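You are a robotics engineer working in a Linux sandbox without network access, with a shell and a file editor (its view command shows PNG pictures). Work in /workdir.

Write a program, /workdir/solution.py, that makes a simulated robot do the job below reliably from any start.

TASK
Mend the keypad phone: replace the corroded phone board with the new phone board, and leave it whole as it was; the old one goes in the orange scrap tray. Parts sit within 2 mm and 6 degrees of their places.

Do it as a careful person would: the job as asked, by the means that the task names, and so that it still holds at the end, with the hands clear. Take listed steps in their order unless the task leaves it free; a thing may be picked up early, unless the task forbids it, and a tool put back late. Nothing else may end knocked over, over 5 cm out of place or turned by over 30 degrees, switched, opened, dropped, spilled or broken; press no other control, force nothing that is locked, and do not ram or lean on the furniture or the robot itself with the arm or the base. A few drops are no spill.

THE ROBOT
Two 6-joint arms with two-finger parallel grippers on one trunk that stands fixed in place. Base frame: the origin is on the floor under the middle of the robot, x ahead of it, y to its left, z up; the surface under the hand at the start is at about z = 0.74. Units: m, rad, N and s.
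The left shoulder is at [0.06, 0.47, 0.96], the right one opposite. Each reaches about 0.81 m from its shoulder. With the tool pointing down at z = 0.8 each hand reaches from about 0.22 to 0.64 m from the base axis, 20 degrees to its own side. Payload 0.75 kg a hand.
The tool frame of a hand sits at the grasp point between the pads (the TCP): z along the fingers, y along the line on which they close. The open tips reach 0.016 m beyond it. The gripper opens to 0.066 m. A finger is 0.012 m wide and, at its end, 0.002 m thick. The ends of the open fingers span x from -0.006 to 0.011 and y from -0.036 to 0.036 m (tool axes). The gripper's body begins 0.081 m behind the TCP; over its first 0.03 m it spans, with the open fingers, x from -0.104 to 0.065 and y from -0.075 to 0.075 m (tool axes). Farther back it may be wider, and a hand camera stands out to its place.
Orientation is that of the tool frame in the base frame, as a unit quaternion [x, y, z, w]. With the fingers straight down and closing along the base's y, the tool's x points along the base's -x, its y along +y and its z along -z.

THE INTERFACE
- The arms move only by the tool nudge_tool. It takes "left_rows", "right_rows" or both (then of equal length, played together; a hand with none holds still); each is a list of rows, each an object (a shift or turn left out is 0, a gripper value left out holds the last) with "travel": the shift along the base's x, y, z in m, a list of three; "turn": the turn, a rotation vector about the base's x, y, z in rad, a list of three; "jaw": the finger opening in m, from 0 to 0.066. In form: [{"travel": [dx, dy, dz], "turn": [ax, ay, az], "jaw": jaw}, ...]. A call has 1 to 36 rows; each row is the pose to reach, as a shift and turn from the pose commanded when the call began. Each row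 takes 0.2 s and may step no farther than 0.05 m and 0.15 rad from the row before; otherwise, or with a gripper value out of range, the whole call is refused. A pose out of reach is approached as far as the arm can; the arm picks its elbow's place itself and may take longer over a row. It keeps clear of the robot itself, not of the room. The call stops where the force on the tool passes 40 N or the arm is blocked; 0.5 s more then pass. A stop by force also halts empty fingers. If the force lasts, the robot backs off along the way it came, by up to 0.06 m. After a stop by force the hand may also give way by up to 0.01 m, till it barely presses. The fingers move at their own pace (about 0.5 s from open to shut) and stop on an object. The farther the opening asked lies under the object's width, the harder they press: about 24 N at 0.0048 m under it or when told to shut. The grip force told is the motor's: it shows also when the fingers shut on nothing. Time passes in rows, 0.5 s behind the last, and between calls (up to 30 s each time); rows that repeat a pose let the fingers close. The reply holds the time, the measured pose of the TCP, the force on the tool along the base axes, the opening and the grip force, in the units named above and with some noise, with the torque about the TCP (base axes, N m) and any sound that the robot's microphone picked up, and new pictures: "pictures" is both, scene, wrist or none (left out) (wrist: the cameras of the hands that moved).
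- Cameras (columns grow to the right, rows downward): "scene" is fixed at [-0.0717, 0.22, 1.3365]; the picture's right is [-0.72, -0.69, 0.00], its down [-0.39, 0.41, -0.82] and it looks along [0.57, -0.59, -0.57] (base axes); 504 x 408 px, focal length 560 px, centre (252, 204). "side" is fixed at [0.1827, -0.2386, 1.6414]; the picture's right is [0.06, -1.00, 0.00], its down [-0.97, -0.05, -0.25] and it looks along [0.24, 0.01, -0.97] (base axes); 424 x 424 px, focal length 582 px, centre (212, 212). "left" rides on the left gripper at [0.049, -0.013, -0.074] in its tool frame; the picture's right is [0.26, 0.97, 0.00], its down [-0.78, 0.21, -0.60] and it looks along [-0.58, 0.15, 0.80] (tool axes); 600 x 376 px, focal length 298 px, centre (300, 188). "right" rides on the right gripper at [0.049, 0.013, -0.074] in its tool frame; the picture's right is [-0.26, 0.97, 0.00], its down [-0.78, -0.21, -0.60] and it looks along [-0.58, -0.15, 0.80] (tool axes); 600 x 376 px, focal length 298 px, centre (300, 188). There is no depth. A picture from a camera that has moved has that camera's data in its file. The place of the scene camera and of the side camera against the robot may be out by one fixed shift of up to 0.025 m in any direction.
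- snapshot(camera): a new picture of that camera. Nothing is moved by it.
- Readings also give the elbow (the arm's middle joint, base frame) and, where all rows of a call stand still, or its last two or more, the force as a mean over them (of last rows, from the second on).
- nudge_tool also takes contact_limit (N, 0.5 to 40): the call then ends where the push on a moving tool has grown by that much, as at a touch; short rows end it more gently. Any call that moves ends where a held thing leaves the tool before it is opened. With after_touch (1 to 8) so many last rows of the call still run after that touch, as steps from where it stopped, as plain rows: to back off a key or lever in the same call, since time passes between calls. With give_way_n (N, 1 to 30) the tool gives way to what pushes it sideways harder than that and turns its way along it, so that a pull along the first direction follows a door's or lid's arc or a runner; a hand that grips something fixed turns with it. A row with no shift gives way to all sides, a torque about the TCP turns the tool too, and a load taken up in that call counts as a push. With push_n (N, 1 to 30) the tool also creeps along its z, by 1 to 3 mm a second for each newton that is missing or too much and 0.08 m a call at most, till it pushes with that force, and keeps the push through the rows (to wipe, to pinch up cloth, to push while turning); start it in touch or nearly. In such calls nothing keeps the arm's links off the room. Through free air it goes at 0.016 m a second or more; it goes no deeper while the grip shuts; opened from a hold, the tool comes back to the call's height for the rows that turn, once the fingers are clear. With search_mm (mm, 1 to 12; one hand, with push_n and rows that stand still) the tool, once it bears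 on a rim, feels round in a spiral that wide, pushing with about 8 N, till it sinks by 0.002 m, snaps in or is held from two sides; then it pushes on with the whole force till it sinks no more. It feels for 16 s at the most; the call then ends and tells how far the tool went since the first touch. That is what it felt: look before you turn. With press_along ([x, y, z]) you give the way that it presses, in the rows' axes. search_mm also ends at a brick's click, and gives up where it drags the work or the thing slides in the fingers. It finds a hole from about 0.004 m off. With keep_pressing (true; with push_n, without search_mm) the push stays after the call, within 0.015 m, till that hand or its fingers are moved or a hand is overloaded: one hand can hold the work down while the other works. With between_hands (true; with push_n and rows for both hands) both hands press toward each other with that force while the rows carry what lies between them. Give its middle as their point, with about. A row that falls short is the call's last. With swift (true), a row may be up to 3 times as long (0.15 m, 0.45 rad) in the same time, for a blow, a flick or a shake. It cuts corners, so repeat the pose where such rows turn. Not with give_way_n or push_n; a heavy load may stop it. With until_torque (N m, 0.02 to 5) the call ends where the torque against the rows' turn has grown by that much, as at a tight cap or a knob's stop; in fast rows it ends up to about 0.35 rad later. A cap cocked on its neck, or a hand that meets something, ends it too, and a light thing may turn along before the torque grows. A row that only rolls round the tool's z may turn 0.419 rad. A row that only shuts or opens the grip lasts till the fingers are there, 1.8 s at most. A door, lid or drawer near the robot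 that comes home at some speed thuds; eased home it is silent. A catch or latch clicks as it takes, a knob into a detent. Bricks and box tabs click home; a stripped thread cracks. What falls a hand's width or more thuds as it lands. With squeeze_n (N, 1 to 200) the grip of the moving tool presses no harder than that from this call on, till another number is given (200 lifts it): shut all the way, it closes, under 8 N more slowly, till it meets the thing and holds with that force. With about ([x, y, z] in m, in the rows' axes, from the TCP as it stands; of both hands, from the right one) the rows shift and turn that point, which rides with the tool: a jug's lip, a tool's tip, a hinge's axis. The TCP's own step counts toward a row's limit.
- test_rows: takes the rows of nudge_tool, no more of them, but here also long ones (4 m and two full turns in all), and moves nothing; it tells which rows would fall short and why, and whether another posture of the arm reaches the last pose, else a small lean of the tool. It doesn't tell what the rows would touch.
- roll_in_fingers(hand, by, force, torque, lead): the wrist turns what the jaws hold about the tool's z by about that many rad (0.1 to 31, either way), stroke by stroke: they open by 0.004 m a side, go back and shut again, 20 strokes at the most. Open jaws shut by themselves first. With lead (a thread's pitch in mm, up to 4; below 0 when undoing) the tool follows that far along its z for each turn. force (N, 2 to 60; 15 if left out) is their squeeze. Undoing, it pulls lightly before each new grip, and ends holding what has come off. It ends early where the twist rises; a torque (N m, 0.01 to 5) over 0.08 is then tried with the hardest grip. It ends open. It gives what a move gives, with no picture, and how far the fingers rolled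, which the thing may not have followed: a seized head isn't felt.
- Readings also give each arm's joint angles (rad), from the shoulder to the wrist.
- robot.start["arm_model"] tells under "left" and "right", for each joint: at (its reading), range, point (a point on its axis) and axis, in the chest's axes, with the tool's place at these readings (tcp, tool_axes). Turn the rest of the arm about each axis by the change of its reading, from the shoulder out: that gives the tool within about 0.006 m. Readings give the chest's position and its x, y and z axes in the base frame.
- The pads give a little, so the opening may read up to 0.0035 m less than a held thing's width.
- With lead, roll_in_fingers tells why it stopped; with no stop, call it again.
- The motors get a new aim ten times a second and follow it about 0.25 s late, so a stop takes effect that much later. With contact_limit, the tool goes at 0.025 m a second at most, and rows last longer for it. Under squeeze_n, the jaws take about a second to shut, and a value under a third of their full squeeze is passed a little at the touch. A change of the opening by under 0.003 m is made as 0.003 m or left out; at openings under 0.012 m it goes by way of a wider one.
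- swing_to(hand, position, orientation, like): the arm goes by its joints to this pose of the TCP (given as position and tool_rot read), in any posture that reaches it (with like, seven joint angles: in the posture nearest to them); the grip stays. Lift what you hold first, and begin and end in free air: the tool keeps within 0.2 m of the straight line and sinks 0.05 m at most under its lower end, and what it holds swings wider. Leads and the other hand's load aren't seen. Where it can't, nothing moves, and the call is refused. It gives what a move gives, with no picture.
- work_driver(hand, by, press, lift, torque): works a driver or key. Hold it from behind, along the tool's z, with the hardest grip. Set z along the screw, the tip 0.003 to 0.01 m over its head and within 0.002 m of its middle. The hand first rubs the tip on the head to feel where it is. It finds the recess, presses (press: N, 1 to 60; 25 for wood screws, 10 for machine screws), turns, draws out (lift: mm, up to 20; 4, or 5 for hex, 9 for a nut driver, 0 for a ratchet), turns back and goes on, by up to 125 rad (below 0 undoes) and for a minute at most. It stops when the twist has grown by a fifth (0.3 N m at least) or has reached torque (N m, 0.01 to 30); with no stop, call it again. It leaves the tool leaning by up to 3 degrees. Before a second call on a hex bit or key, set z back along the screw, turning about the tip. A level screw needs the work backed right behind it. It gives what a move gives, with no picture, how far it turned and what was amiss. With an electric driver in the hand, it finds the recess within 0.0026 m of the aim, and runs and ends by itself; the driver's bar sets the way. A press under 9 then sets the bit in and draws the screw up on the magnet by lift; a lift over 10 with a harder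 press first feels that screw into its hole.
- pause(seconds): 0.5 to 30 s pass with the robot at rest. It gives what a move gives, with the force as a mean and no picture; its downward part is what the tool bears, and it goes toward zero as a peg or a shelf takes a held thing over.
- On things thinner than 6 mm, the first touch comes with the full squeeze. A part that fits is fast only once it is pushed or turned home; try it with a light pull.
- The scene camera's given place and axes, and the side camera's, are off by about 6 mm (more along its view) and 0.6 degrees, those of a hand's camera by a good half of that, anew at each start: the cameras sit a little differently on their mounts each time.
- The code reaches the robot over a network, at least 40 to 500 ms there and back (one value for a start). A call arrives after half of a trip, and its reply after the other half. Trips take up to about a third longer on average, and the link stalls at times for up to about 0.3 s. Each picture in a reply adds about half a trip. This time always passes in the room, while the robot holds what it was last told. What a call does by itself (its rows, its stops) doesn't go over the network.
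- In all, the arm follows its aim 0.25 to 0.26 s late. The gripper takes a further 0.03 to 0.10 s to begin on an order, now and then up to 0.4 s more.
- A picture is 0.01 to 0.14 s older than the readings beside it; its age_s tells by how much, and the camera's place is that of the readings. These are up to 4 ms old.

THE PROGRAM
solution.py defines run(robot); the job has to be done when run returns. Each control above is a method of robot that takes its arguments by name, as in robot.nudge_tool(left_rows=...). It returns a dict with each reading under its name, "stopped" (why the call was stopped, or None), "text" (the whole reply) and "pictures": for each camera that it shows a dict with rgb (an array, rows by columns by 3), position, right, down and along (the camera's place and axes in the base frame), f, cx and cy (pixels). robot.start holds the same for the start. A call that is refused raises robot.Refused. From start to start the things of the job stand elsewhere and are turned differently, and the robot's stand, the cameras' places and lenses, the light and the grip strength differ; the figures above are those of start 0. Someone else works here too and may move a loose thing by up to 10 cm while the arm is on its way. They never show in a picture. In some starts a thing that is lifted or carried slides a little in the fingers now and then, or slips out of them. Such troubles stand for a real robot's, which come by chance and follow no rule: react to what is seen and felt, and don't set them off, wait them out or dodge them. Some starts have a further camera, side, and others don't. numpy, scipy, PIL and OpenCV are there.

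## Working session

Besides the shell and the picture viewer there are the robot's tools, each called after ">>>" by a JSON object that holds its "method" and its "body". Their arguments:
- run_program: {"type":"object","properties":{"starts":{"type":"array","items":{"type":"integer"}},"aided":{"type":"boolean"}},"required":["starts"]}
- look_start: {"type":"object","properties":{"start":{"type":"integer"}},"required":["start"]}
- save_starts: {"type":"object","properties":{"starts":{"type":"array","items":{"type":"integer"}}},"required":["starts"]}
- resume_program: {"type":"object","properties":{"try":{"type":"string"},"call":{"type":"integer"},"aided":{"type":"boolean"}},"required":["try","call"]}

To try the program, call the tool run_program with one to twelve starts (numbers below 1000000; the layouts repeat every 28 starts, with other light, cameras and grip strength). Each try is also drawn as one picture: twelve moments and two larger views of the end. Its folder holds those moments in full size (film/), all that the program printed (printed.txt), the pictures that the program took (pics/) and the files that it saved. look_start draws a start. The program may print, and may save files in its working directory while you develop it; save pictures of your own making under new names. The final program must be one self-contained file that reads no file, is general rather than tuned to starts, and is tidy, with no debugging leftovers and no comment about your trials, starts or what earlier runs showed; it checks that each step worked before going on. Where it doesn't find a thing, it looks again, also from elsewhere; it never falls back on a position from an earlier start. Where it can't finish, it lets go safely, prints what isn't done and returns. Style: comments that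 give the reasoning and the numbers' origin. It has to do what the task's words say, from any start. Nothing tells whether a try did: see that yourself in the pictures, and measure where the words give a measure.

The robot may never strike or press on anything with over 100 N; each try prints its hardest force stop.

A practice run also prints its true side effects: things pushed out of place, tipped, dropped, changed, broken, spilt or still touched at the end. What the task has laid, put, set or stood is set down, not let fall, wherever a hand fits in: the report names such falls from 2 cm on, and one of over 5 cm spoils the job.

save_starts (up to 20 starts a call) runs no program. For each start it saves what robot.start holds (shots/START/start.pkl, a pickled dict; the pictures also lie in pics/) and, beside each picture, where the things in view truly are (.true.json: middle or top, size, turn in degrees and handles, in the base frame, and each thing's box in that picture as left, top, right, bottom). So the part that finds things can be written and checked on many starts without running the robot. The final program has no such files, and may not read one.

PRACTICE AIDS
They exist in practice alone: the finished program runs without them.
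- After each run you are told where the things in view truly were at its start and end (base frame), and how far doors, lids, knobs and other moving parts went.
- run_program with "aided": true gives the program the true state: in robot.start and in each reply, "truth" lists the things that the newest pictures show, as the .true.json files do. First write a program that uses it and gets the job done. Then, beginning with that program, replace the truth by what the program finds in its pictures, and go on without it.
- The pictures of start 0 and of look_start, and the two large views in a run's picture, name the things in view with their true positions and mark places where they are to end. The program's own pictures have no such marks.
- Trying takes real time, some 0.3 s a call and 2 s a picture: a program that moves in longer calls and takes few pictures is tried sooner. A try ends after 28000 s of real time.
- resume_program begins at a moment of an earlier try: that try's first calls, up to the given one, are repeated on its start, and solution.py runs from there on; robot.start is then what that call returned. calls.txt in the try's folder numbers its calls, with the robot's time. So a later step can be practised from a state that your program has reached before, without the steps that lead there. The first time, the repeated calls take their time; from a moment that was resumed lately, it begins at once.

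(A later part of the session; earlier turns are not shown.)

```bash
cd /workdir && cat src/models.py
```

```text
# ---------------------------------------------------------------- the things
# All measures are in mm and come from fitting each model to a dozen wrist
# pictures from different sides. The parts are drawn where they sit in the
# phone: x from the middle of the back shell toward the earpiece, z from the table.

# The wrist camera in the hand frame; its true place is measured at each start.
HAND_CAM = pose((-0.04516, 0.01296, 0.0906), (2.0492, 1.5777, 0.5222))
# The corners of the underside of the gripper's body, from the robot's description.
BODY = np.array([(x, y, 97) for x in (-62, 108) for y in (-75, 75)]) * MM


def finger_edges(opening):
    """The end and the two slanting outlines of each finger, in the hand frame."""
    edges = []
    for side in (1, -1):
        y = side * opening / MM / 2
        far, up_far = np.array([4.75, y, 0]), np.array([3.43, side * 0.91, 10])
        near, up_near = np.array([-5.07, y + side * 2.07, 0]), np.array([-2.1, side * 4.1, 10])
        edges += [slanted((-3.75, y, 0), (3.75, y, 0), (0, -side, -1), DARK, 10),
                  slanted(far + 0.1 * up_far, far + 2 * up_far, (1, 0, -0.3), DARK, 20),
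                  slanted(near + 0.1 * up_near, near + 2 * up_near, (-1, 0, -0.3), DARK, 20)]
    return np.vstack(edges)


def finger_corners(opening, side):
    """Points whose hull covers one finger in the wrist picture."""
    y = opening / MM / 2
    corners = [(-4.75, y, 0), (4.75, y, 0), (-5.07, y + 2.1, 0), (4.75, y + 2.1, 0),
               (-16.6, y + 24.6, 55), (23.6, y + 5, 55), (-16.6, y + 3, 55),
               (23.6, y + 60, 55), (-16.6, y + 60, 62)]
    return np.array(corners) * (MM, side * MM, MM)


def finger_points(opening):
    """Points all around the lowest 36 mm of both fingers, whose backs slope by 0.41."""
    return np.array([(x * (6 + 0.3 * z), side * (opening / MM / 2 + back * (2.1 + 0.41 * z)), z) for z in range(0, 37, 3)
                     for x in (-1, 0, 1) for back in (0, 1) for side in (1, -1)]) * MM


COVER_WINDOWS = [(7.41, 40.7, 16.25), (-51.32, -10.32, 18.43)]  # from x, to x, half width


def cover_edges():
    edges = [box(-59.46, 59.46, -25.82, 25.82, 45.75, RED, ONLY_FAR, corner=9)]
    for x0, x1, y in COVER_WINDOWS:
        edges.append(box(x0, x1, -y, y, 46.6, RED, ONLY_FAR, corner=1.5, hole=True))
    return np.vstack(edges)


def keypad_edges():
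    """Call keys, ring key, key block, mat, the twelve keys and the two pin holes."""
    top = 46.6
    edges = [box(4.2, 6.25, 7.85, 13.85, top, GREEN, step=0.8, corner=0.5),
             box(4.2, 6.25, -13.85, -7.85, top, RED, step=0.8, corner=0.5),
             box(3.07, 13.1, -4.68, 4.68, top, LIGHT, corner=2.7, step=1),
             box(-23.1, 15.4, -17.25, 17.25, 46.1, DARK, 5.1, corner=3),
             box(-25.8, 25.8, -21.46, 21.46, 41.0, EITHER, ONLY_FAR, corner=4, step=2.5)]
    for x in -1.37 - 5.72 * np.arange(4):
        for y in (-10.64, 0, 10.64):
            edges.append(box(x - 2.43, x + 2.43, y - 4.71, y + 4.71, top, LIGHT, corner=1.5, step=3))
    edges += [ring(22.5, y, 1.86, 41.0, EITHER) for y in (-18, 18)]
    return moved(np.vstack(edges), at_mm(-27))


def screen_edges():
    """White frame, black glass, and the orange strip that tells which end is which."""
    edges = [box(-21, 21, -19, 19, 44.4, LIGHT, ONLY_FAR, corner=1.5),
             box(-15.8, 19.33, -17.3, 17.3, 44.4, DARK, corner=1),
             box(-20.76, -16.6, -11.85, 11.85, 44.4, ORANGE, step=1, sides="NRL")]
    return moved(np.vstack(edges), at_mm(21.8))


def earpiece_edges():
    """Only the dark grille counts: the frame mirrors what is around it."""
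    return moved(box(-2.26, 2.26, -5.8, 5.8, 44.6, BLACK, corner=0.38, step=0.6), at_mm(49.9))


def board_edges(clean):
    """Outline, pin holes, the guides of the screen and, if clean, the key contacts."""
    top, metal = 39.0, tuple(-c for c in PURPLE)
    outline = box(-54.15, 55.8, -21.5, 21.5, top, PURPLE, 2, corner=5, step=2, sides="NRL")
    edges = [line((55.8, y), (55.8, y + 9), top, PURPLE, 2) for y in (-17, 8)]
    for x in (4.8, 40.2):
        outline = outline[abs(outline[:, 0] / MM - x) > 4.5]
        edges += [line((x - 2.5 * side, 19.45 * side), (x + 2.5 * side, 19.45 * side), top, metal)
                  for side in (1, -1)]
    edges += [box(x, x + 2.2, -10.9, 10.9, 41, metal, 2, sides="NF") for x in (-1.65, 43.35)]
    edges += [ring(-4.5, y, 1.83, top, PURPLE, count=8, hole=True) for y in (-18, 18)]
    if clean:
        contacts = [(-49.05 + 7.65 * k, y) for k in range(4) for y in (-12.4, 0, 12.4)]
        contacts += [(x, y) for x in (-18.75, -12.3) for y in (-14.45, 14.45)] + [(-15.55, 0)]
        edges += [ring(x, y, 3.02, top, GOLD, count=8) for x, y in contacts]
    return np.vstack([outline, *edges])


def shell_edges():
    """The back shell with its three gold contacts, and the holder's jaws and plate."""
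    edges = [box(-59, 59, -25.57, 25.57, 33.04, DARK, ONLY_FAR, corner=10, step=2, sides="RL"),
             box(-69.83, -60, -14.9, 14.9, 31.68, DARK, ONLY_FAR, corner=1, sides="NRL"),
             box(60, 69.83, -14.9, 14.9, 31.68, DARK, ONLY_FAR, corner=1, sides="FRL"),
             box(-83.25, 83.25, -47.29, 47.29, 11.74, EITHER, ONLY_FAR, corner=8, step=2, sides="RL")]
    for y in (-43, 33):
        edges.append(box(-83.25, 83.25, y, y + 10, 11.74, EITHER, ONLY_FAR, 0, 1, sides="NF"))
    for y in (2.96, 7.44, 11.92):
        edges.append(box(-16.03, -11.89, y - 1.05, y + 1.05, 37.38, (0.5, 0.5, 0), 0, 0.5, 1))
    for quadrant in range(4):
        angle = (np.linspace(15, 75, 4) + 90 * quadrant) * DEG
        out = np.c_[np.cos(angle), np.sin(angle)]
        edges.append(edge_rows(np.sign(out) * (51.35, 17.83) + 7.73 * out, out, 32.87, DARK, ONLY_FAR))
    return np.vstack(edges)


def rest_edges(colour, half):
    """A strip of 30 wide with two rails whose tops are lighter than their sides."""
    edges = [box(1.15 - half, half - 1.15, -14.62, 14.62, 6.5, colour, 6.5, corner=4, step=step, sides=sides)
             for sides, step in (("RL", 5), ("NF", 1))]
    for y in (-11.84, 7.11):
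        edges.append(box(3 - half, half - 3, y, y + 4.73, 12, LIGHT, corner=1, step=5, sides="RL"))
    return np.vstack(edges)


def tray_edges():
    return box(-75, 75, -37.5, 37.5, 21.5, ORANGE, 18.2, corner=9, step=1.5)


def block(x0, x1, y, z0, z1):
    return np.array([(x, side * y, z) for x in (x0, x1) for side in (1, -1) for z in (z0, z1)]) * MM


def outside(corners, points):
    """How far the nearest of some points lies outside a block; below 0 if it is inside."""
    return np.maximum(corners.min(0) - points, points - corners.max(0)).max(-1).min()


def patch(x0, x1, y, z):
    """A grid of points on a level face, for sampling its colour."""
    return np.array([(x, w, z) for x in np.linspace(x0, x1, 20) for w in np.linspace(-y, y, 10)]) * MM


def colourless(rgb):
    """The green and the blue rest have the grey one's shape, but over twice this chroma."""
    return np.median(np.ptp(rgb, axis=1) / rgb.max(1).clip(1)) < 0.25


def orange(rgb):
    """Even with a board in it, over a third of the tray's floor shows."""
    return np.mean((rgb[:, 2] < 0.6 * rgb[:, 0]) & (rgb[:, 1] > 1.15 * rgb[:, 2])) > 0.25


def corroded(rgb):
    """Corrosion is pale green and brown; a sound board is purple, with more blue than green."""
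    return np.mean(rgb[:, 1] > rgb[:, 2] + 3) > 0.15


def framed(rgb):
    """Half of the points lie on the earpiece's frame, which is 2 to 6 times as light as its grille."""
    dark, light = np.percentile(rgb.mean(1), (25, 62))
    return light > 1.75 * dark and colourless(rgb[rgb.mean(1) >= light])


def plain(rgb):
    """The backs of the parts are of one light grey."""
    low, high = np.percentile(rgb.mean(1), (5, 95))
    return colourless(rgb) and low > max(0.65 * high, 60)


class Thing:
    """Something to be seen. Its own frame lies at origin in the frame it is drawn in.

    tint: points and a test of their colours, for things that share their shape.
    """

    def __init__(self, name, edges, extent, origin=(0, 0, 0), tint=None):
        self.name = name
        self.seat = at_mm(*origin)
        self.edges = moved(edges, inv(self.seat))
        self.corners = carry(inv(self.seat), block(*extent))
        self.solids = [self.corners]
        self.bottom, self.top = self.corners[:, 2].min(), self.corners[:, 2].max()
        self.small = bool(np.ptp(self.corners, axis=0).max() < 20 * MM)
        self.tint = tint and (carry(inv(self.seat), tint[0]), tint[1])
        self.pose = None
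        self.least_share = 0.66  # right fits agree in 0.8 to 1 of their points, wrong ones in under 0.6
        self.bloom = 0.001
        self.load = {}  # the parts that lie on it, lowest first, and where


class Part(Thing):
    """A part of the phone. Its own frame lies at grip, where the finger ends take it.

    holds: the usual grip, then others for where a fall has left no room for it. Each is
    a shift along x, y and z (mm), the jaws' turn (degrees) and the width that they meet (mm).
    squeeze: how hard the jaws hold (N).
    guides: how far above its seat the part meets its pins, tabs or rim (mm).
    proud: how high its highest corner may read over its seat (mm). Seated parts
    read up to 1 mm, the cover 1.9; caught on a guide they read 0.6 more at least.
    slack: how much lower the finger ends may reach before they land on something (mm).
    facing: the hand's turn against the part. With half a turn, the 0.104 m of
    the gripper's body point to the robot, clear of the leaflet behind the work.
    """

    def __init__(self, name, edges, extent, grip, holds, squeeze, guides=0, proud=0, slack=0, facing=0, tint=None):
        super().__init__(name, edges, extent, grip, tint)
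        self.guides, self.proud, self.slack = np.array([guides, proud, slack]) * MM
        self.holds, self.squeeze, self.facing = holds, squeeze, facing
        self.windows = []
        self.tumbled = []  # the same part as it looks when it lies on another face
        self.forget_holds()

    def use_hold(self, number):
        self.hold_number = number
        *shift, turn, width = self.holds[number]
        self.hold, self.width = at_mm(*shift, turn * DEG), width * MM
        self.opening = self.width + (6 if number else 9) * MM

    def forget_holds(self):
        """The part lies anew, so no hold has failed yet."""
        self.failed_holds = []
        self.use_hold(0)


def blank(name, length, width, height, bevel=0.0):
    """A part that lies with a blank face up. Each side of the face gets 20 points, so all four have to show."""
    x, y = length / 2 - bevel, width / 2 - bevel
    edges = [box(-x, x, -y, y, height, EITHER, corner=0.2 * min(x, y), step=(2 * half - 0.4 * min(x, y)) / 20, sides=sides)
             for half, sides in ((y, "NF"), (x, "RL"))]
    holds = [(0, 0, 0, 0, width)] + [(0, side * (width / 2 - 8), 0, 90, length) for side in (0, 1, -1)]
    part = Part(name, np.vstack(edges), (-length / 2, length / 2, width / 2, 0, height), (0, 0, 2.8), holds, 10,
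                tint=(patch(-0.7 * x, 0.7 * x, 0.7 * y, height), plain))
    part.least_share = 0.8
    return part


def make_parts():
    """The old board, the new board, the screen, the earpiece, the keypad and the cover."""
    # A board can also be taken by its two bars, and the cover by the bridge between its windows.
    boards = [Part(name, board_edges(clean), (-54.3, 55.7, 21.5, 36, 41), grip=(-4.5, 0, 36.5),
                   holds=[(0, 0, 0, 0, 43), (26.45, 0, 2.8, 90, 47), (-38, 0, 0, 0, 43), (48, 0, 0, 0, 43)],
                   squeeze=24, guides=4.5, proud=1.7, slack=2,
                   facing=math.pi, tint=(patch(6, 38, 14, 39), lambda rgb, clean=clean: corroded(rgb) != clean))
              for name, clean in (("old board", False), ("new board", True))]
    screen = Part("screen", screen_edges(), (0.8, 42.8, 19, 39, 44.4), grip=(21.8, 0, 40.6),
                  holds=[(0, 0, 0, 0, 38)] + [(0, y, 0, 90, 42) for y in (0, 11, -11)],
                  squeeze=15, guides=1.5, proud=1.2, slack=2.1, facing=math.pi, tint=(patch(2, 4.3, 10, 44.4), orange))
    screen.least_share = 0.6  # the lamp's glare on the glass hides up to a quarter of the points
    screen.tumbled = [blank("overturned screen", 42, 38, 5.4)]
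    frame = box(46.9, 52.9, -6.6, 6.6, 44.6, LIGHT, corner=0, step=0.19)[:, PLACE]
    earpiece = Part("earpiece", earpiece_edges(), (45.9, 53.9, 8, 39, 44.6), grip=(50.7, 0, 41.8),
                    holds=[(0, 0, 0, 0, 16)] + [(-0.8, y, 0, 90, 8) for y in (0, 6, -6)], squeeze=10, guides=2, proud=1.2, slack=1.6,
                    facing=math.pi, tint=(np.r_[frame, patch(48.5, 51.3, 5, 44.6)], framed))
    earpiece.least_share = 0.88  # three sides of the grille make 0.875 of its points, and many dark stripes have those
    earpiece.bloom = 0.5  # its frame shines more or less, and eats into the grille
    earpiece.tumbled = [blank("overturned earpiece", 8, 16, 5.6), blank("tipped earpiece", 5.6, 16, 8, 0.4),
                        blank("standing earpiece", 5.6, 8, 16, 0.4)]
    keypad = Part("keypad", keypad_edges(), (-52.8, -1.2, 21.5, 39, 46.6), grip=(-29, 0, 42.9),
                  holds=[(0, 0, 0, 0, 34.8)] + [(-1.85, y, 0, 90, 38.5) for y in (0, 9, -9)],
                  squeeze=15, guides=3, proud=1.4, slack=1.6)
    keypad.tumbled = [blank("overturned keypad", 51.6, 43, 7.6)]
    cover = Part("front cover", cover_edges(), (-59.5, 59.5, 25.9, 34.2, 46.6), grip=(0, 0, 39.5),
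                 holds=[(0, 0, 0, 0, 51.8), (-1.45, 0, 4, 90, 17.7), (-38, 0, 0, 0, 51.8), (38, 0, 0, 0, 51.8)],
                 squeeze=24, guides=3, proud=2.3, slack=4)
    cover.windows = [carry(inv(cover.seat), block(*window, 44.6, 46.6)) for window in COVER_WINDOWS]
    return *boards, screen, earpiece, keypad, cover
```

```bash
cd /workdir && cat src/bench.py && sed -n 1,330p src/job.py
```

```text
# ---------------------------------------------------------------- seeing
TABLE = 0.74


def uncovered(edges, eye, blocks):
    """The model points that none of these upright blocks hides from the eye."""
    sight = eye - edges[:, PLACE]
    keep = np.ones(len(edges), bool)
    for corners in blocks:
        low, high = corners.min(0), corners.max(0)
        for z in (low[2], high[2]):
            rise = (z - edges[:, 2]).clip(0)[:, None]
            crossing = edges[:, :2] + sight[:, :2] * rise / sight[:, 2:]
            inside = np.all((crossing > low[:2] - 0.5 * MM) & (crossing < high[:2] + 0.5 * MM), 1)
            keep &= ~(inside & (edges[:, 2] < high[2] - 0.1 * MM))
    return edges[keep]


class Eyes:
    """Measures the things with the wrist camera.

    The readings are off by some mm and degrees, but steadily so around any one
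    posture. So each thing is measured anew, against the hand, before it is used.
    """

    def __init__(self, robot):
        self.robot, self.arm = robot, Arm(robot)
        self.hand_cam = HAND_CAM
        self.gain = None
        self.view = None
        self.held, self.hand_part = None, None

    def camera(self):
        return self.arm.hand() @ self.hand_cam

    def look(self):
        """A new picture, with the fingers and their load masked and the table's grey made 140."""
        self.view = view = View(self.robot.snapshot(camera="right")["pictures"]["right"])
        for side in (1, -1):
            corners = finger_corners(self.arm.width(), side)
            view.hidden |= view.outline(carry(inv(self.hand_cam), corners))
        if self.gain is None:
            self.gain = 140 / np.median(view.rgb[view.hidden == 0], axis=0)
        view.rgb *= self.gain
        if self.held:
            self.check_hold()

    def measure_mount(self):
        """Fit the outlines of the fingers, which tell the camera's place on the hand."""
        bare = copy.copy(self.view)
        bare.hidden = np.zeros_like(bare.hidden)
        return bare.fit(finger_edges(self.arm.width()), inv(HAND_CAM), spread(3, 3.5, 0.25, 0.25),
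                        reaches=(25, 16, 10, 6, 3, 2, 2))

    def accepts(self, thing, fit, span):
        """A wide search meets more chance likenesses, so it asks for more."""
        if fit.hits < 25 or fit.share < max(thing.least_share, 0.76 * (span > 0.05)):
            return False
        if span > 0.05 and isinstance(thing, Part) and fit.hits < min(0.45 * len(thing.edges), 110):
            return False
        if not thing.tint or span < (0.025 if isinstance(thing, Part) else 0.01):
            return True
        points, test = thing.tint
        pixels = self.view.project(carry(fit.pose, points))
        pixels = pixels[self.view.shows(pixels)]
        return test(self.view.sample(pixels[None])[0]) if len(pixels) > 40 else not isinstance(thing, Part)

    def match(self, thing, edges, guess, doubt, span=0.0, turn=0.0):
        """The best fit of a model near a guess, or within span and turn of it, if any."""
        view, cam_guess = self.view, inv(self.camera()) @ guess
        if thing.small:
            # It does not show its tilt, and its size gives its height only to about 5 mm.
            height = 20 * MM if doubt[2] > 5 * MM else 0.05 * MM
            doubt = np.r_[doubt[:2], height, 0.1 * DEG, 0.1 * DEG, doubt[5]]
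        # A far reach may catch a glint beside a small thing's edge, so that gets a short one too.
        fits = [view.fit(edges, cam_guess, doubt, reaches, thing.bloom)
                for reaches in [(6, 4, 3, 2, 2)] + [(3, 2, 2)] * thing.small]
        if span:
            pixel = np.linalg.norm(cam_guess[:3, 3]) / view.f
            starts = view.search(edges, cam_guess, span, turn, max(1.5 * pixel, span / 130), 4 + 4 * thing.small)
            fits += [view.fit(edges, start, doubt, bloom=thing.bloom) for start in starts]
        fits = [fit for fit in fits if self.accepts(thing, fit, span)]
        return max(fits, key=lambda fit: fit.hits * fit.share, default=None)

    def edges_of(self, thing, without=()):
        """What shows of a thing and of the parts on it; those named in without only hide."""
        eye = (inv(thing.pose) @ self.camera())[:3, 3]
        layers = [(thing, np.eye(4)), *thing.load.items()]
        blocks = [carry(spot, layer.corners) for layer, spot in layers]
        return np.vstack([uncovered(moved(layer.edges, spot), eye, blocks[k + 1:])
                          for k, (layer, spot) in enumerate(layers) if layer not in without])

    def measure(self, thing, doubt, span=0.0, turn=0.0, without=()):
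        """Update a thing's pose from the newest picture; tells whether it was seen."""
        fit = self.match(thing, self.edges_of(thing, without), thing.pose, doubt, span, turn)
        if fit:
            thing.pose = self.camera() @ fit.pose
        return fit is not None

    def level_by(self, thing):
        """What stands level shows how the hand truly leans."""
        seen = inv(self.camera()) @ thing.pose
        self.arm.correct(np.cross(thing.pose[:3, 2], (0, 0, 1)))
        thing.pose = self.camera() @ seen

    def grips(self, part):
        """The pads give by about 0.8 mm; on anything else the jaws stop farther off."""
        return -2.5 * MM < self.arm.width() - part.width < 1.2 * MM

    def check_hold(self):
        """Measure how the held part lies in the fingers, and mask it in the view."""
        part, view = self.held, self.view
        if not self.grips(part):
            raise Mishap(f"the {part.name} is not between the fingers")
        guess = self.arm.hand() @ self.hand_part
        fit = self.match(part, part.edges, guess, spread(1, 0.5, 1, 1))
        if not fit or fit.share < 0.8:
            # It may have slid. Glare costs points too, so another pose has to be clearly better.
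            other = self.match(part, part.edges, guess, spread(3, 3, 6, 3), 15 * MM, 6 * DEG)
            if other and (not fit or other.hits > 1.12 * fit.hits):
                fit = other
        if fit:
            self.hand_part = self.hand_cam @ fit.pose
        elif part.hold_number == 0:  # in the other holds the fingers may hide too much of it
            raise Mishap(f"the {part.name} is not seen in the fingers")
        part.pose, cam_part = self.arm.hand() @ self.hand_part, inv(self.hand_cam) @ self.hand_part
        mask = view.outline(carry(cam_part, part.corners), margin=2)
        for window in part.windows:
            upper, lower = (view.outline(carry(cam_part, window[k::2]), 0) for k in (0, 1))
            mask &= 1 - cv2.erode(upper & lower, np.ones((5, 5)))
        view.hidden |= mask


# ---------------------------------------------------------------- the job
# Heights over the table for crossing it. The phone, the tallest thing, stands
# 46.6 mm high, and the arm strays up to 4 mm from a path.
CARRY, EMPTY, SEEK, SURVEY = 54 * MM, 70 * MM, 130 * MM, 190 * MM
LOOSE, ROUGH, FINE = spread(3, 6, 8, 3), spread(3, 3, 1.5, 2), spread(2, 1, 0.3, 2)
# From these places of the hand the wrist camera sees the whole of the bench.
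OUTLOOKS = ((0.37, -0.15), (0.37, -0.33), (0.37, -0.1), (0.37, -0.42), (0.41, -0.24), (0.33, -0.2), (0.41, -0.02))
# From these shifts of the hand (mm) it sees what lies within 0.12 m.
AROUND = ((0, 0), (-40, 70), (-40, -70), (-100, 0), (60, 0), (-100, 90), (-100, -90), (50, 90), (50, -90))
# A fallen part may lie on the table, on a rest or the holder's plate, or on the board in the phone.
LEVELS = (0, 12 * MM, 39 * MM)
# A descent that meets something ends at this force (N); friction shows up to 5.
GUARD = 12


def upright(a):
    """The level pose with the same origin and yaw."""
    return pose(a[:3, 3], (0, 0, yaw_of(a)))


class Job(Eyes):
    def __init__(self, robot):
        super().__init__(robot)
        self.old, self.new, self.screen, self.earpiece, self.keypad, self.cover = make_parts()
        self.on_board = (self.screen, self.earpiece, self.keypad)
        self.phone = Thing("phone", shell_edges(), (-84, 84, 48, 0, 37))
        self.phone.solids = [block(-83.3, 83.3, 47.3, 0, 11.7), block(-69.8, 69.8, 25.6, 11.7, 35)]
        self.phone.load = {part: part.seat for part in (self.old, *self.on_board, self.cover)}
        self.green = Thing("green rest", rest_edges(GREEN, 100), (-100, 100, 15, 0, 12))
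        self.grey = Thing("grey rest", rest_edges(DARK, 100), (-100, 100, 15, 0, 12), tint=(patch(-95, 95, 11, 10), colourless))
        self.blue = Thing("blue rest", rest_edges(BLUE, 62), (-62, 62, 15, 0, 12))
        self.tray = Thing("scrap tray", tray_edges(), (-75, 75, 37.5, 0, 22), tint=(patch(-68, 68, 33, 4), orange))
        self.table = TABLE
        self.leaflet = math.inf
        self.removed, self.fitted = [], []
        self.inspected, self.snapped = None, False
        self.stray = None  # a part that has fallen or was moved, until it is put down again
        self.overview = None  # the hand's reading and its picture from before the earpiece was last taken

    # ---- getting about

    def room(self, hand):
        """How far the gripper's body and its load stay from the leaflet, which leans back by 23 degrees."""
        points = carry(hand, BODY)
        if self.held:
            points = np.r_[points, carry(hand @ self.hand_part, self.held.corners)]
        return np.min(self.leaflet + 0.42 * (points[:, 2] - self.table) - points[:, 0])

    def lowest(self, hand):
        """The height of the lowest corner of the held part, with the hand at this pose."""
        return carry(hand @ self.hand_part, self.held.corners)[:, 2].min()

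    def travel(self, goal, height=EMPTY, jaw=None):
        """Go up, then across to over the goal, so that nothing is swept aside."""
        arm = self.arm
        goal = arm.within_reach(raised(goal, self.table + height - goal[2, 3]))
        if self.held:
            goal = raised(goal, self.table + CARRY - self.lowest(goal))
        goal = arm.within_reach(shifted(goal, (min(self.room(goal), 0), 0, 0)))
        roll = arm.solve(goal)[ROLL]
        rise = goal[2, 3] - arm.hand()[2, 3]
        if self.held:
            rise = max(rise, self.table + CARRY - self.lowest(arm.hand()))
        if rise > 3 * MM:
            arm.move(arm.within_reach(raised(arm.hand(), rise)), pace=0.01)
        if abs(roll - arm.aim[ROLL]) > 1.5:
            # The gripper's body sweeps a circle of 0.13 m, so roll well short of the leaflet.
            arm.move(shifted(arm.hand(), (min(self.leaflet - 0.14 - arm.hand()[0, 3], 0), 0, 0.01)))
            arm.roll_to(np.clip(roll, -2.9, 2.9))
        if rise < -20 * MM:
            arm.move(arm.within_reach(raised(goal, 20 * MM)))
        arm.move(goal, jaw=jaw)

    def clear_left_arm(self):
        shift = np.array([0.28, 0.22, 1.0]) - self.robot.start["left_position"]
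        rows = [{"travel": (shift * k / 10).tolist()} for k in range(1, 11)]
        self.robot.nudge_tool(left_rows=rows, pictures="none")

    def look_from(self, x, y):
        self.arm.move(self.arm.within_reach(pose((x, y, TABLE + SURVEY))), jaw=OPEN)
        self.look()

    def scan_for(self, thing, height=0.0):
        """Search the newest picture, from high over the table, for a thing that lies along x."""
        thing.pose = pose((0.46, self.arm.hand()[1, 3], self.table + height))
        return self.measure(thing, spread(3, 6, 2, 2), 0.16, 25 * DEG)

    def calibrate(self):
        """Measure the camera's place on the hand, and the hand's true attitude.

        If the hand is turned about z against its reading, the phone seems to
        shift across the way that the hand goes between two pictures.
        """
        mounts, last = [], None
        for place in OUTLOOKS:
            self.look_from(*place)
            mounts.append(self.measure_mount())
            self.hand_cam = inv(max(mounts, key=lambda fit: fit.hits).pose)
            if not self.scan_for(self.phone):
                continue
            self.level_by_phone()
            now = np.array([complex(*a[:2, 3]) for a in (self.arm.hand(), self.phone.pose)])
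            if last is not None:
                went, seemed = now - last
                ratio = went / (went - seemed)
                if abs(went) > 0.08 and abs(abs(ratio) - 1) < 0.04:
                    self.arm.correct((0, 0, np.angle(ratio)))
                    return
            last = now
        raise Mishap("the phone is not found")

    def survey(self):
        missing = {self.phone: 0, self.new: 12 * MM - self.new.bottom, self.grey: 0, self.green: 0, self.tray: 0}
        for place in (None, *OUTLOOKS[2:]):
            if place:
                self.look_from(*place)
            for thing, height in list(missing.items()):
                if self.scan_for(thing, height):
                    thing.pose = upright(thing.pose)
                    del missing[thing]
            if not missing:
                # The leaflet's foot stands 0.102 to 0.125 m behind the middle of the phone.
                self.leaflet = self.phone.pose[0, 3] + 0.102
                self.blue.pose = self.new.pose @ at_mm(4.5, 0, self.new.bottom / MM - 12)
                return
        raise Mishap("not found: " + ", ".join(thing.name for thing in missing))

    def level_by_phone(self):
        self.level_by(self.phone)
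        self.table = self.phone.pose[2, 3]

    def spot(self, thing, doubt, span, turn):
        """Measure a thing. What lies on it may have been moved; in the phone it mostly has not."""
        if thing is self.phone and thing.load and self.measure(thing, doubt, span, turn):
            return True
        return self.measure(thing, doubt, span, turn, without=thing.load)

    def visit(self, thing, stand):
        """Bring the hand to the place that stand gives in a thing's frame, and measure the thing.

        Gives the thing or, if it has tumbled, the form in which it lies.
        """
        form = self.seek(thing) if thing is self.stray else thing
        for _ in range(5):
            expected = form.pose
            self.travel(upright(expected) @ stand(form))
            self.look()
            if not self.spot(form, LOOSE if thing is self.stray else ROUGH, 15 * MM, 8 * DEG):
                form = self.seek(thing)
            elif np.linalg.norm(gap(expected, form.pose)[:2]) < 15 * MM:
                return form
        raise Mishap(f"the {thing.name} is not seen from near by")

    def seek(self, thing):
        """Find a thing that was moved or has fallen; gives the form in which it lies."""
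        if not isinstance(thing, Part):
            return self.seek_around(thing, [([thing], 30 * DEG, AROUND)])
        self.stray = thing
        rounds = [([thing], 30 * DEG, AROUND[:3]), ([thing, *thing.tumbled * (not thing.small)], math.pi, AROUND)]
        form = thing.small and self.seek_by_change(thing) or self.seek_around(thing, rounds)
        self.choose_hold(form)
        return form

    def seek_around(self, thing, rounds):
        """Each round names the forms to look for, how far they may be turned, and from where to look."""
        last, begin = upright(thing.pose), upright(self.arm.hand())
        for forms, turn, shifts in rounds:
            for shift in shifts:
                self.travel(begin @ at_mm(*shift), SEEK, jaw=None if self.held else OPEN)
                self.look()
                for form in forms:
                    for level in LEVELS if isinstance(form, Part) else (0,):
                        form.pose = raised(last, self.table + level - form.bottom - last[2, 3])
                        if self.spot(form, LOOSE if isinstance(form, Part) else spread(3, 6, 2, 3), 0.12, turn):
                            return form
        thing.pose = last
        raise Mishap(f"the {thing.name} is not found")

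    def overlook(self):
        """Take a picture of the bench around the phone, each time from the same place."""
        arm = self.arm
        self.travel(upright(self.phone.pose) @ at_mm(40, -20, yaw=math.pi), SURVEY, jaw=OPEN)
        if self.overview:
            arm.settle(shifted(arm.hand(), gap(arm.read(), self.overview[0])), xy=1.5 * MM, tries=5)
        self.look()
        return arm.read(), self.view

    def seek_by_change(self, part):
        """Tumbled, the earpiece looks like a dozen other small blocks; but it is where the bench has changed."""
        view, camera = self.overlook()[1], self.camera()
        for sight in view.changes_since(self.overview[1]):
            sight = camera[:3, :3] @ sight / np.linalg.norm(sight)
            places = [pose(camera[:3, 3] + sight * (self.table + level + 3 * MM - camera[2, 3]) / sight[2])
                      for level in LEVELS]
            self.travel(places[1] @ at_mm(10, yaw=math.pi), EMPTY + 10 * MM)
            self.look()
            for forms in ([part], part.tumbled):
                fits = [(fit.share, form, self.camera() @ fit.pose) for form in forms for place in places
                        if (fit := self.match(form, form.edges, place, LOOSE, 25 * MM, math.pi / 2))]
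                # Between the two postures the readings' errors change by up to 8 mm.
                fits = [entry for entry in fits
                        if np.linalg.norm(np.cross(entry[2][:3, 3] - camera[:3, 3], sight)) < 12 * MM]
                if fits:
                    _, form, form.pose = max(fits, key=lambda entry: entry[0])
                    return form
        self.travel(upright(part.pose) @ at_mm(yaw=math.pi), SEEK)
        return None

    # ---- taking and setting down

    def clearance(self, points, without):
        """How far some points stay from the things on the bench."""
        places = {self.earpiece: self.earpiece.pose, self.new: self.new.pose}
        for host in (self.phone, self.green, self.grey, self.blue, self.tray):
            places |= {host: host.pose} | {part: host.pose @ spot for part, spot in host.load.items()}
        return min(outside(corners, carry(inv(place), points))
                   for thing, place in places.items() if thing is not without for corners in thing.solids)

    def choose_hold(self, form):
        """Of the holds that have failed least often, take the first that leaves the fingers room."""
        # Its height against the things around it is known to 6 mm; but it has to lie on one of them.
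        (x0, _, _), (x1, y, _) = form.corners.min(0) / MM + 2.5, form.corners.max(0) / MM - 2.5
        underside = carry(form.pose, patch(x0, x1, y, form.bottom / MM))
        lift = max(self.table - underside[:, 2].min(), -6 * MM)
        while lift < 6 * MM and self.clearance(underside + (0, 0, lift), self.stray) < 0:
            lift += 1 * MM

        def merit(number):
            form.use_hold(number)
            for facing in self.facings(form):
                fingers = carry(raised(form.pose, lift + 2 * MM) @ facing, finger_points(form.opening))
                return -form.failed_holds.count(number), min(self.clearance(fingers, self.stray), 2.5 * MM)
            return -math.inf, 0
        form.use_hold(max(range(len(form.holds)), key=merit))

    def facings(self, part):
        """The hand's poses in a part's frame for gripping it, the best first.

        That is square to the part and the usual way round, if the hand then leans by 25
        degrees at most. Else it may pitch, which keeps the pads flat and lowers their corners.
        """
        facings = [part.hold @ at_mm(z=6 * math.sin(abs(pitch)), yaw=yaw) @ pose(turn=(0, pitch, 0))
                   for pitch in np.radians([0, 10, -10, 20, -20, 30, -30, 45, -45])
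                   for yaw in (part.facing, part.facing + math.pi)]
        for facing in sorted(facings, key=lambda facing: -min((part.pose @ facing)[2, 2], math.cos(25 * DEG))):
            goal = part.pose @ facing
            clear = self.room(goal) > 0 and carry(goal, BODY)[:, 2].min() > self.table + 48 * MM
            if clear and self.arm.solve(raised(goal, 20 * MM)) is not None:
                yield facing

    def facing(self, part):
        for facing in self.facings(part):
            return facing
        raise Mishap(f"the {part.name} lies where the hand cannot take it")

    def locate(self, part):
        """Bring the empty hand over a part, wherever it is now, and see that it lies face up."""
        phone = self.phone
        if part.small and part is not self.stray:
            self.overview = self.overlook()
        if part in phone.load:
            part.pose = phone.pose @ phone.load[part]
            self.visit(phone, lambda _: phone.load[part] @ self.facing(part))
            self.level_by_phone()
            part.pose = phone.pose @ phone.load[part]
            if self.measure(part, FINE, 3 * MM, 5 * DEG):
                return
            del phone.load[part]
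        for _ in range(5):
            form = self.visit(part, self.facing)
            if form is part:
                return
            x, y = carry(inv(phone.pose), form.pose[:3, 3])[:2] / MM
            if not (-170 < x < -135 and -80 < y < -20 and abs(form.pose[:3, 0] @ phone.pose[:3, 0]) < 0.2):
                self.pick(form, self.facing(form))
                self.lay_open(form)
            part.pose = form.pose
            part.pose = self.turn_over(form)
        raise Mishap(f"the {part.name} cannot be turned face up")

    def sight(self, part, span=0.0, doubt=FINE):
        """Look at a part under the fingers; in the phone, the phone gives its height."""
        self.look()
        if part in self.phone.load:
            spot = inv(self.phone.pose) @ part.pose
            self.measure(self.phone, FINE)
            part.pose = self.phone.pose @ spot
        if not self.measure(part, doubt, span, 5 * DEG):
            raise Mishap(f"the {part.name} is not seen under the fingers")

    def feel_under(self, part):
        """A small part has its height felt: the open fingers sink past it, to what it lies on."""
        arm = self.arm
        arm.settle(shifted(arm.hand(), np.r_[-arm.arc()[:2] * (part.bottom - 4 * MM), 0]), xy=1 * MM, tries=3)
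        arm.sink(3 * MM)
        self.lower(2.2, 18 * MM)
        floor = carry(arm.hand(), block(-6, 6, arm.width() / MM / 2, 0, 0))[:, 2].min()
        if self.stray:
            floor -= 1.5 * MM  # a finger may have met a rim, so the grip goes as low as it can
        arm.move(raised(arm.hand(), 5 * MM), pace=0.003)
        part.pose = raised(part.pose, floor - part.bottom - part.pose[2, 3])
        self.sight(part, 6 * MM)

    def close_on(self, part, facing):
        arm = self.arm
        for _ in range(5):
            arm.settle(part.pose @ facing, xy=0.6 * MM, z=0.35 * MM)
            arm.relax()
            self.sight(part)
            if np.all(abs(gap(arm.hand(), part.pose @ facing)[:3]) < (1.2 * MM, 0.7 * MM, 0.5 * MM)):
                break
        arm.jaws(0, squeeze_n=part.squeeze)
        if not self.grips(part):
            raise Blocked(f"the fingers did not close on the {part.name}")
        self.held, self.hand_part = part, inv(arm.hand()) @ part.pose

    def grip(self, part, facing):
        """Come down on a part that the hand is over, and close the fingers on it."""
        arm, hover = self.arm, part.top + 4 * MM
        if self.stray:
            # Leaning rolls the forearm, which changes the readings' errors by up to 20 mm.
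            arm.move(part.pose @ facing @ pose((0, 0, hover + 30 * MM)), jaw=part.opening, contact_limit=GUARD)
            self.sight(part, 24 * MM, LOOSE)
        arm.move(part.pose @ facing @ pose((0, 0, hover + 2 * MM)), jaw=part.opening, pace=0.01, contact_limit=GUARD)
        self.sight(part, 3 * MM, LOOSE if self.stray else FINE)
        arm.settle(part.pose @ facing @ pose((0, 0, hover)), xy=1 * MM)
        if part.small and part not in self.phone.load:
            self.feel_under(part)
```

```bash
cd /workdir && sed -n 331,760p src/job.py
```

```text
        arm.move(part.pose @ facing @ at_mm(z=1.5), pace=0.003)
        self.close_on(part, facing)

    def pick(self, part, facing, squarely=False):
        """Grip a part and lift it off its guides. If the fingers find no room, the next try is with another hold."""
        arm = self.arm
        try:
            self.grip(part, facing)
        except Blocked:
            if part not in self.phone.load:
                part.failed_holds.append(part.hold_number)
                self.stray = self.stray or part
            raise
        for _ in range(3 * squarely):
            # Met by one finger first, a part rocks on its rails; let go, it lies flat again.
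            lying = part.pose
            self.look()
            if abs(turn_of(inv(lying) @ part.pose)[0]) < 1.3 * DEG:
                break
            part.pose, self.held = lying, None
            arm.jaws(part.width + 6 * MM)
            self.sight(part, 3 * MM)
            self.close_on(part, facing)
        self.draw_out(part)
        start = arm.hand()
        for height in (4 * MM, 8 * MM):
            arm.move(raised(start, height), pace=0.002)
        for host in (self.phone, self.green, self.grey, self.blue):
            host.load.pop(part, None)

    def draw_out(self, part):
        """The shell stands free over the holder's plate, so a fallen part may lie partly under it."""
        x, y, z = carry(inv(self.phone.pose) @ part.pose, part.corners).T / MM
        if z.max() < 26 and x.min() < 70 and x.max() > -70 and abs(y).min() < 30:
            way = self.phone.pose[:3, 1] * np.sign(y.mean()) * (32 - abs(y).min()) * MM
            self.arm.move(raised(shifted(self.arm.hand(), way), 2 * MM), pace=0.004)

    def lower(self, force, most):
        """Sink on until something bears the hand; in free air the arm shows up to 1.6 N."""
        for _ in range(round(most / (1.5 * MM))):
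            if self.arm.bearing() > force:
                return
            self.arm.deepen(1.5 * MM)
        raise Mishap("the hand meets nothing where it should")

    def let_go(self):
        """Open and rise. Opened by 7 mm in the tray, the fingers' sloping backs would wedge in it."""
        part, self.held = self.held, None
        part.pose = self.arm.hand() @ self.hand_part
        self.arm.relax()
        self.arm.jaws(part.width + 3.5 * MM if part is self.old else part.opening)
        part.forget_holds()
        self.arm.move(raised(self.arm.hand(), part.top + 8 * MM), pace=0.003)

    def bringing(self, place):
        """The hand's pose that brings its load to a place, leaning by 8 degrees at most."""
        goal = place @ inv(self.hand_part)
        lean = np.cross(goal[:3, 2], (0, 0, 1))
        goal = shifted(goal, np.r_[0, 0, 0, lean * (1 - 8 * DEG / max(np.linalg.norm(lean), 8 * DEG))])
        return shifted(goal, (min(self.room(goal), 0), 0, 0))

    def set_down(self, place):
        """Carry the held part to a place, and lower it by feel."""
        arm = self.arm
        goal = arm.within_reach(raised(self.bringing(place), 10 * MM))
        goal = raised(goal, place[2, 3] + self.held.bottom - self.lowest(goal))
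        self.travel(goal)
        arm.move(shifted(goal, arm.arc() * 9 * MM), pace=0.01, contact_limit=GUARD)
        arm.settle(shifted(goal, arm.arc() * 4 * MM), xy=1 * MM, turn=1 * DEG, along=arm.arc())
        arm.sink(3 * MM)
        self.lower(2.2, 30 * MM)
        self.let_go()

    def bare_place(self, part):
        """A place on the table near the phone, with room for the fingers around it."""
        places = [upright(self.phone.pose) @ at_mm(x, y, -part.bottom / MM)
                  for x in (-110, -135, -160) for y in (-40, -65, 40, 65, -90, 90)]
        return max(places, key=lambda place: min(self.clearance(place[:3, 3], part), 24 * MM))

    def open_place(self, part):
        """A place on the bare strip along the table's front, whose edge is 0.2 m from the phone's middle."""
        return upright(self.phone.pose) @ at_mm(-150, -65, -part.bottom / MM, yaw=-90 * DEG)

    def lay_open(self, form):
        """Set the held part down there, the way round that keeps the hand's camera on the left."""
        self.set_down(self.open_place(form) @ at_mm(yaw=math.pi * (self.hand_part[0, 0] < -0.5)))

    def turn_over(self, form):
        """Tip a part that lies in the open place to the left; gives about where it then lies.

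        It is gripped with the hand pitched one way and set on its edge with the hand
        pitched the other; the gripper's body then just clears the things on the bench.
        Those 76 degrees tip the earpiece. A flat part is led on over its edge, turning in a light grip.
        """
        arm, place = self.arm, self.open_place(form)
        form.use_hold(0)
        turn = at_mm(yaw=0 if (inv(place) @ form.pose)[0, 0] > 0 else math.pi)
        end = max(carry(inv(turn), form.corners)[:, 0].max() / MM - 8, 0)
        facing = turn @ at_mm(end, 0, form.bottom / MM + 5.2) @ pose(turn=(0, 32 * DEG, 0))
        self.travel(form.pose @ turn @ at_mm(end), 50 * MM)
        self.grip(form, facing)
        goal = place @ at_mm(end) @ pose(turn=(0, -44 * DEG, 0))
        goal = raised(goal, self.table - self.lowest(goal))
        stands = goal[2, 3] - self.table
        arm.move(raised(arm.hand(), stands + 15 * MM), pace=0.01)
        for height in (20 * MM, 8 * MM):
            arm.move(raised(goal, height), pace=0.005)
        arm.sink(2 * MM)
        self.lower(2.2, 25 * MM)
        if not form.small:
            # Pads that slide down the part's sides no longer hinder its turning.
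            arm.send([arm.aim], touching=True, squeeze_n=2)
            arm.move(shifted(arm.hand(), -stands * (place[:3, 0] + (0, 0, 0.45))), pace=0.003)
        self.let_go()
        arm.move(raised(arm.hand(), 20 * MM))
        arm.move(raised(upright(arm.hand()), 20 * MM))
        return place @ at_mm(-end)

    def in_tray(self, part):
        """The tray's floor measures about 140 x 68 inside its walls of 18."""
        if not self.spot(self.tray, ROUGH, 15 * MM, 8 * DEG):
            return False
        return np.all(abs(carry(inv(self.tray.pose) @ part.pose, part.corners)) < (76 * MM, 38 * MM, 24 * MM))

    def lay_aside(self, part):
        """Set the held part down on its rest; the old board goes in the tray."""
        # The host, the place along it and the height of what bears the part (mm).
        host, x, level = {self.cover: (self.green, -10, 12), self.keypad: (self.grey, -50, 12),
                          self.earpiece: (None, 0, 0), self.screen: (self.grey, 25, 12),
                          self.old: (self.tray, -4.5, 4), self.new: (self.blue, -4.5, 12)}[part]
        if host:
            spot = at_mm(x, 0, level - part.bottom / MM)
            # A held board hides what is under it, so that is viewed from aside.
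            aside = (30, -55) if part in (self.old, self.new) else (0, 0)
            self.visit(host, lambda _: spot @ at_mm(*aside, yaw=-yaw_of(self.hand_part)))
            self.set_down(upright(host.pose) @ spot)
        else:
            self.set_down(self.bare_place(part))
        if part is self.old:
            self.travel(self.arm.hand())
        self.look()
        if not self.measure(part, ROUGH, 8 * MM, 5 * DEG) or (part is self.old and not self.in_tray(part)):
            raise Mishap(f"the {part.name} is not where it was set down")
        if host:
            host.load[part] = inv(upright(host.pose)) @ part.pose
        self.stray = None

    def remove(self, part):
        """Take a part out of the phone and lay it aside."""
        if not self.held:
            self.locate(part)
            if part is self.old and part not in self.phone.load and self.in_tray(part):
                self.stray = None
                return
            self.pick(part, self.facing(part))
            self.look()
        self.lay_aside(part)

    # ---- fitting

    def home(self, part):
        """Where a part belongs in the phone. The board, which has play, guides two of them."""
        if part in (self.screen, self.earpiece):
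            return self.phone.load[self.new] @ inv(self.new.seat) @ part.seat
        return part.seat

    def seated(self, part):
        """Whether a part is down in its guides; seen from one end of the phone, it reads up to 1.4 mm aside."""
        off = inv(self.phone.pose @ self.home(part)) @ part.pose
        proud = np.max(carry(off, part.corners)[:, 2] - part.corners[:, 2])
        if self.held is self.new:
            proud -= 1.5 * MM  # a finger may land on the shell's rim when the board is already on its pins
        return proud < part.proud and np.all(abs(off[:2, 3]) < (1.3 if self.held else 2) * MM)

    def inspect(self, facing):
        """With the hand empty, measure the shell and each part in it from one end.

        A part that does not lie in its seat no longer counts as fitted.
        """
        phone = self.phone
        self.visit(phone, lambda _: at_mm(yaw=facing) @ at_mm(-40))
        self.measure(phone, spread(1, 1, 1, 1), without=phone.load)
        self.level_by_phone()
        astray = []
        for part in [self.cover] if self.cover in phone.load else list(phone.load):
            part.pose = phone.pose @ (self.home(part) if part in self.fitted else phone.load[part])
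            eye = (inv(phone.pose) @ self.camera())[:3, 3]
            above = [carry(spot, other.corners) for other, spot in phone.load.items() if part is self.new is not other]
            edges = moved(uncovered(moved(part.edges, self.home(part)), eye, above), inv(self.home(part)))
            fit = self.match(part, edges, part.pose, spread(2, 0.3, 0.3, 2) if above else spread(2, 1, 2, 2), 3 * MM, 3 * DEG)
            if fit:
                part.pose = self.camera() @ fit.pose
                phone.load[part] = inv(phone.pose) @ part.pose
            if part in self.fitted and not above and not (fit and self.seated(part)):
                self.fitted.remove(part)
                astray.append(part.name)
        if astray:
            raise Mishap("not in its seat: " + ", ".join(astray))
        self.inspected = facing

    def study_pins(self):
        """Measure the empty shell from where the board will be held.

        The board hides nearly all of it, so the readings have to lead it in;
        in the same posture they repeat to 0.3 mm.
        """
        self.arm.move(raised(self.phone.pose @ self.new.seat @ at_mm(yaw=self.new.facing), 11 * MM), pace=0.01)
        self.look()
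        if not self.measure(self.phone, spread(1, 1, 0.2, 0.5)):
            raise Mishap("the empty shell is not seen")

    def see_seat(self, part):
        phone = self.phone
        self.look()
        if part is self.new:
            fit = self.match(phone, self.edges_of(phone), phone.pose, spread(0.4, 0.4, 0.1, 0.2))
            seen = fit is not None
        else:
            seen = self.measure(phone, FINE, without=(phone,) if part in (self.screen, self.earpiece) else ())
        if not seen:
            raise Mishap(f"the seat of the {part.name} is not seen")

    def line_up(self, part, bias):
        """Hold the part 2 mm over its guides, on the arc that leads into them; gives its height."""
        arm = self.arm
        for _ in range(5):
            self.see_seat(part)
            arc = arm.arc()
            entry = self.phone.pose @ self.home(part) @ at_mm(*bias, part.guides / MM)
            off = gap(entry, part.pose)
            if np.all(abs(np.r_[off[:2] - arc[:2] * off[2], off[2:]]) < (0.5 * MM, 0.5 * MM, 3.5 * MM, *[1 * DEG] * 3)):
                break
            goal = shifted(entry, arc * 2 * MM) @ inv(self.hand_part)
            arm.settle(goal, xy=1.5 * MM, turn=0.45 * DEG, along=arc, tries=4)
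            arm.settle(goal, xy=0.3 * MM, z=1 * MM, turn=0.9 * DEG, along=arc)
        return gap(entry, arm.hand() @ self.hand_part)[2]

    def check_grip(self, part):
        """A part that has slid or turned in the fingers has to be taken anew."""
        part_hand = inv(self.hand_part)
        ends = carry(part_hand, block(-4.75, 4.75, part.width / MM / 2, 0, 0))
        turn = np.linalg.norm(turn_of(at_mm(yaw=part.facing) @ part_hand))
        if ends[:, 2].min() < -part.slack or turn > 6 * DEG or abs(part_hand[0, 3]) > 5 * MM:
            raise Mishap(f"the {part.name} has shifted in the fingers")

    def goes_in(self, part, bias):
        """Lower the part on its seat. If it stops on a guide, slide it toward the middle."""
        arm = self.arm
        arm.sink(self.line_up(part, bias) + 1.5 * MM)
        for attempt in range(4):
            self.lower(3.5, 18 * MM)
            self.see_seat(part)
            if self.seated(part):
                return True
            # Friction under the part takes up to 2 mm of the aim.
            miss = gap(part.pose, self.phone.pose @ self.home(part) @ at_mm(*bias))[:2]
            if attempt < 3:
                arm.slide(miss * (1 + (0.5 + 0.7 * attempt) * MM / np.linalg.norm(miss)))
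        return False

    def insert(self, part):
        arm, phone = self.arm, self.phone
        self.check_grip(part)
        if part is self.new:
            self.travel(phone.pose @ part.seat @ inv(self.hand_part))
        else:
            self.visit(phone, lambda _: self.home(part) @ inv(self.hand_part))
        self.check_grip(part)
        arm.move(raised(phone.pose @ self.home(part) @ inv(self.hand_part), part.guides + 5 * MM), pace=0.004)
        # The keypad's edge passes close by a bar of the board that has no lead-in.
        # So the board is pushed to the far end of its play, and the keypad is aimed short.
        aim = (-0.4 * (part is self.keypad), 0)
        for bias in ((0, 0), (0, 0), (-0.8, 0), (0.8, 0), (0, 0.8), (0, -0.8)):
            if self.goes_in(part, np.add(aim, bias)):
                break
            clear = (phone.pose @ self.home(part))[2, 3] + part.bottom + part.guides + 4 * MM
            arm.move(raised(arm.hand(), max(clear - self.lowest(arm.hand()), 4 * MM)), pace=0.002)
            self.check_grip(part)
        else:
            raise Mishap(f"the {part.name} does not go into its seat")
        if part is self.new:
            arm.slide(phone.pose[:3, 0] * 2.5 * MM)
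        self.let_go()
        phone.load[part] = inv(phone.pose) @ part.pose

    def fit(self, part):
        """Bring a part to its seat in the phone, and see that it lies there."""
        if self.inspected != part.facing:
            self.inspect(part.facing)
        if part is self.new and part not in self.phone.load:
            self.study_pins()
        self.locate(part)
        self.pick(part, self.facing(part), squarely=True)
        self.look()
        self.insert(part)
        self.fitted.append(part)
        self.stray = None
        self.inspect(part.facing)

    def snap_home(self, cover):
        """Press with the shut fingers on the bridge between the cover's windows, clear of the keys.

        Such tabs take 6 to 24 N, and between the fingers the cover slides from 19 N on.
        """
        arm = self.arm
        if self.inspected is None:
            self.inspect(cover.facing)
        bridge = at_mm(-2, 0, cover.top / MM)
        arm.move(raised(cover.pose @ bridge, 14 * MM), jaw=12 * MM, pace=0.01)
        self.sight(cover, 3 * MM)
        arm.jaws(3 * MM)
        arm.settle(shifted(cover.pose @ bridge, arm.arc() * 3 * MM), xy=0.8 * MM, along=arm.arc())
        arm.sink(4 * MM)
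        self.lower(3.5, 15 * MM)
        arm.sounds.clear()
        for _ in range(24):
            arm.press(1.5 * MM)
            if arm.sounds or arm.bearing() > 24:
                break
        self.snapped = bool(arm.sounds)
        arm.move(raised(arm.hand(), 15 * MM), pace=0.003)
        if not self.snapped:
            # It comes off again, so that what lies under it is seen. The earpiece's
            # height does not show in a picture, so that is put in anew.
            self.removed.remove(cover)
            self.fitted = [part for part in self.fitted if part not in (cover, self.earpiece)]
            raise Mishap("the front cover does not snap home")

    # ---- the steps, and what to do when one fails

    def next_step(self):
        """The parts come out from the top down, and go back in from the bottom up."""
        for part in (self.cover, self.keypad, self.earpiece, self.screen, self.old):
            if part not in self.removed:
                return self.remove, part
        for part in (self.new, *self.on_board, self.cover):
            if part not in self.fitted:
                return self.fit, part
        return None if self.snapped else (self.snap_home, self.cover)

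    def recover(self, action, part):
        """Get ready to try again. A part on its way in goes back to its rest for a new grip."""
        arm = self.arm
        self.inspected = None
        arm.relax()
        if self.held and not self.grips(self.held):
            print(f"the {part.name} has slipped out of the fingers")
            part.pose, self.stray, self.held = arm.hand() @ self.hand_part, part, None
            part.forget_holds()
        if self.held in part.tumbled:
            self.lay_open(self.held)
            part.pose = arm.hand()
        if not self.held:
            if action != self.snap_home:
                arm.jaws(max(arm.width(), min(arm.width(), part.width) + 3.5 * MM))
            self.travel(upright(arm.hand()))
        if action == self.fit and part in (self.held, self.stray):
            self.remove(part)

    def bring(self, action, part):
        failures = 0
        while True:
            try:
                if failures:
                    self.recover(action, part)
                    if self.next_step() != (action, part):
                        return
                action(part)
                if action == self.remove:
                    self.removed.append(part)
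                return
            except Mishap as mishap:
                print(mishap)
                failures += 1
                if failures == 8:
                    raise

    def prepare(self):
        self.clear_left_arm()
        self.calibrate()
        self.survey()

    def work(self):
        """Eleven steps do the job; the others are for parts that have to be put in again."""
        self.prepare()
        for _ in range(24):
            step = self.next_step()
            if step is None:
                return
            self.bring(*step)

    def withdraw(self):
        """Set down what the hand still holds, and go up, clear of the work."""
        arm = self.arm
        arm.relax()
        if self.held and self.grips(self.held):
            try:
                self.lay_aside(self.held)
            except Mishap:
                if self.held:
                    self.lower(2.2, 0.15)
                    self.let_go()
        self.held = None
        self.travel(arm.hand(), SEEK)

    def undone(self):
        parts = (self.new, *self.on_board, self.cover)
        notes = [f"the {part.name} is not in the phone" for part in parts
                 if part not in self.fitted and (part in self.removed or part is self.new)]
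        if self.old not in self.removed:
            notes.append("the old board is not in the scrap tray")
        if self.cover in self.fitted and not self.snapped:
            notes.append("the front cover is not snapped home")
        return notes


def run(robot):
    job = Job(robot)
    for action in (job.work, job.withdraw):
        try:
            action()
        except (Mishap, robot.Refused) as trouble:
            print("Stopped:", trouble)
    notes = job.undone()
    print("Not done: " + "; ".join(notes) if notes else "The phone is mended and the old board is in the tray.")
```

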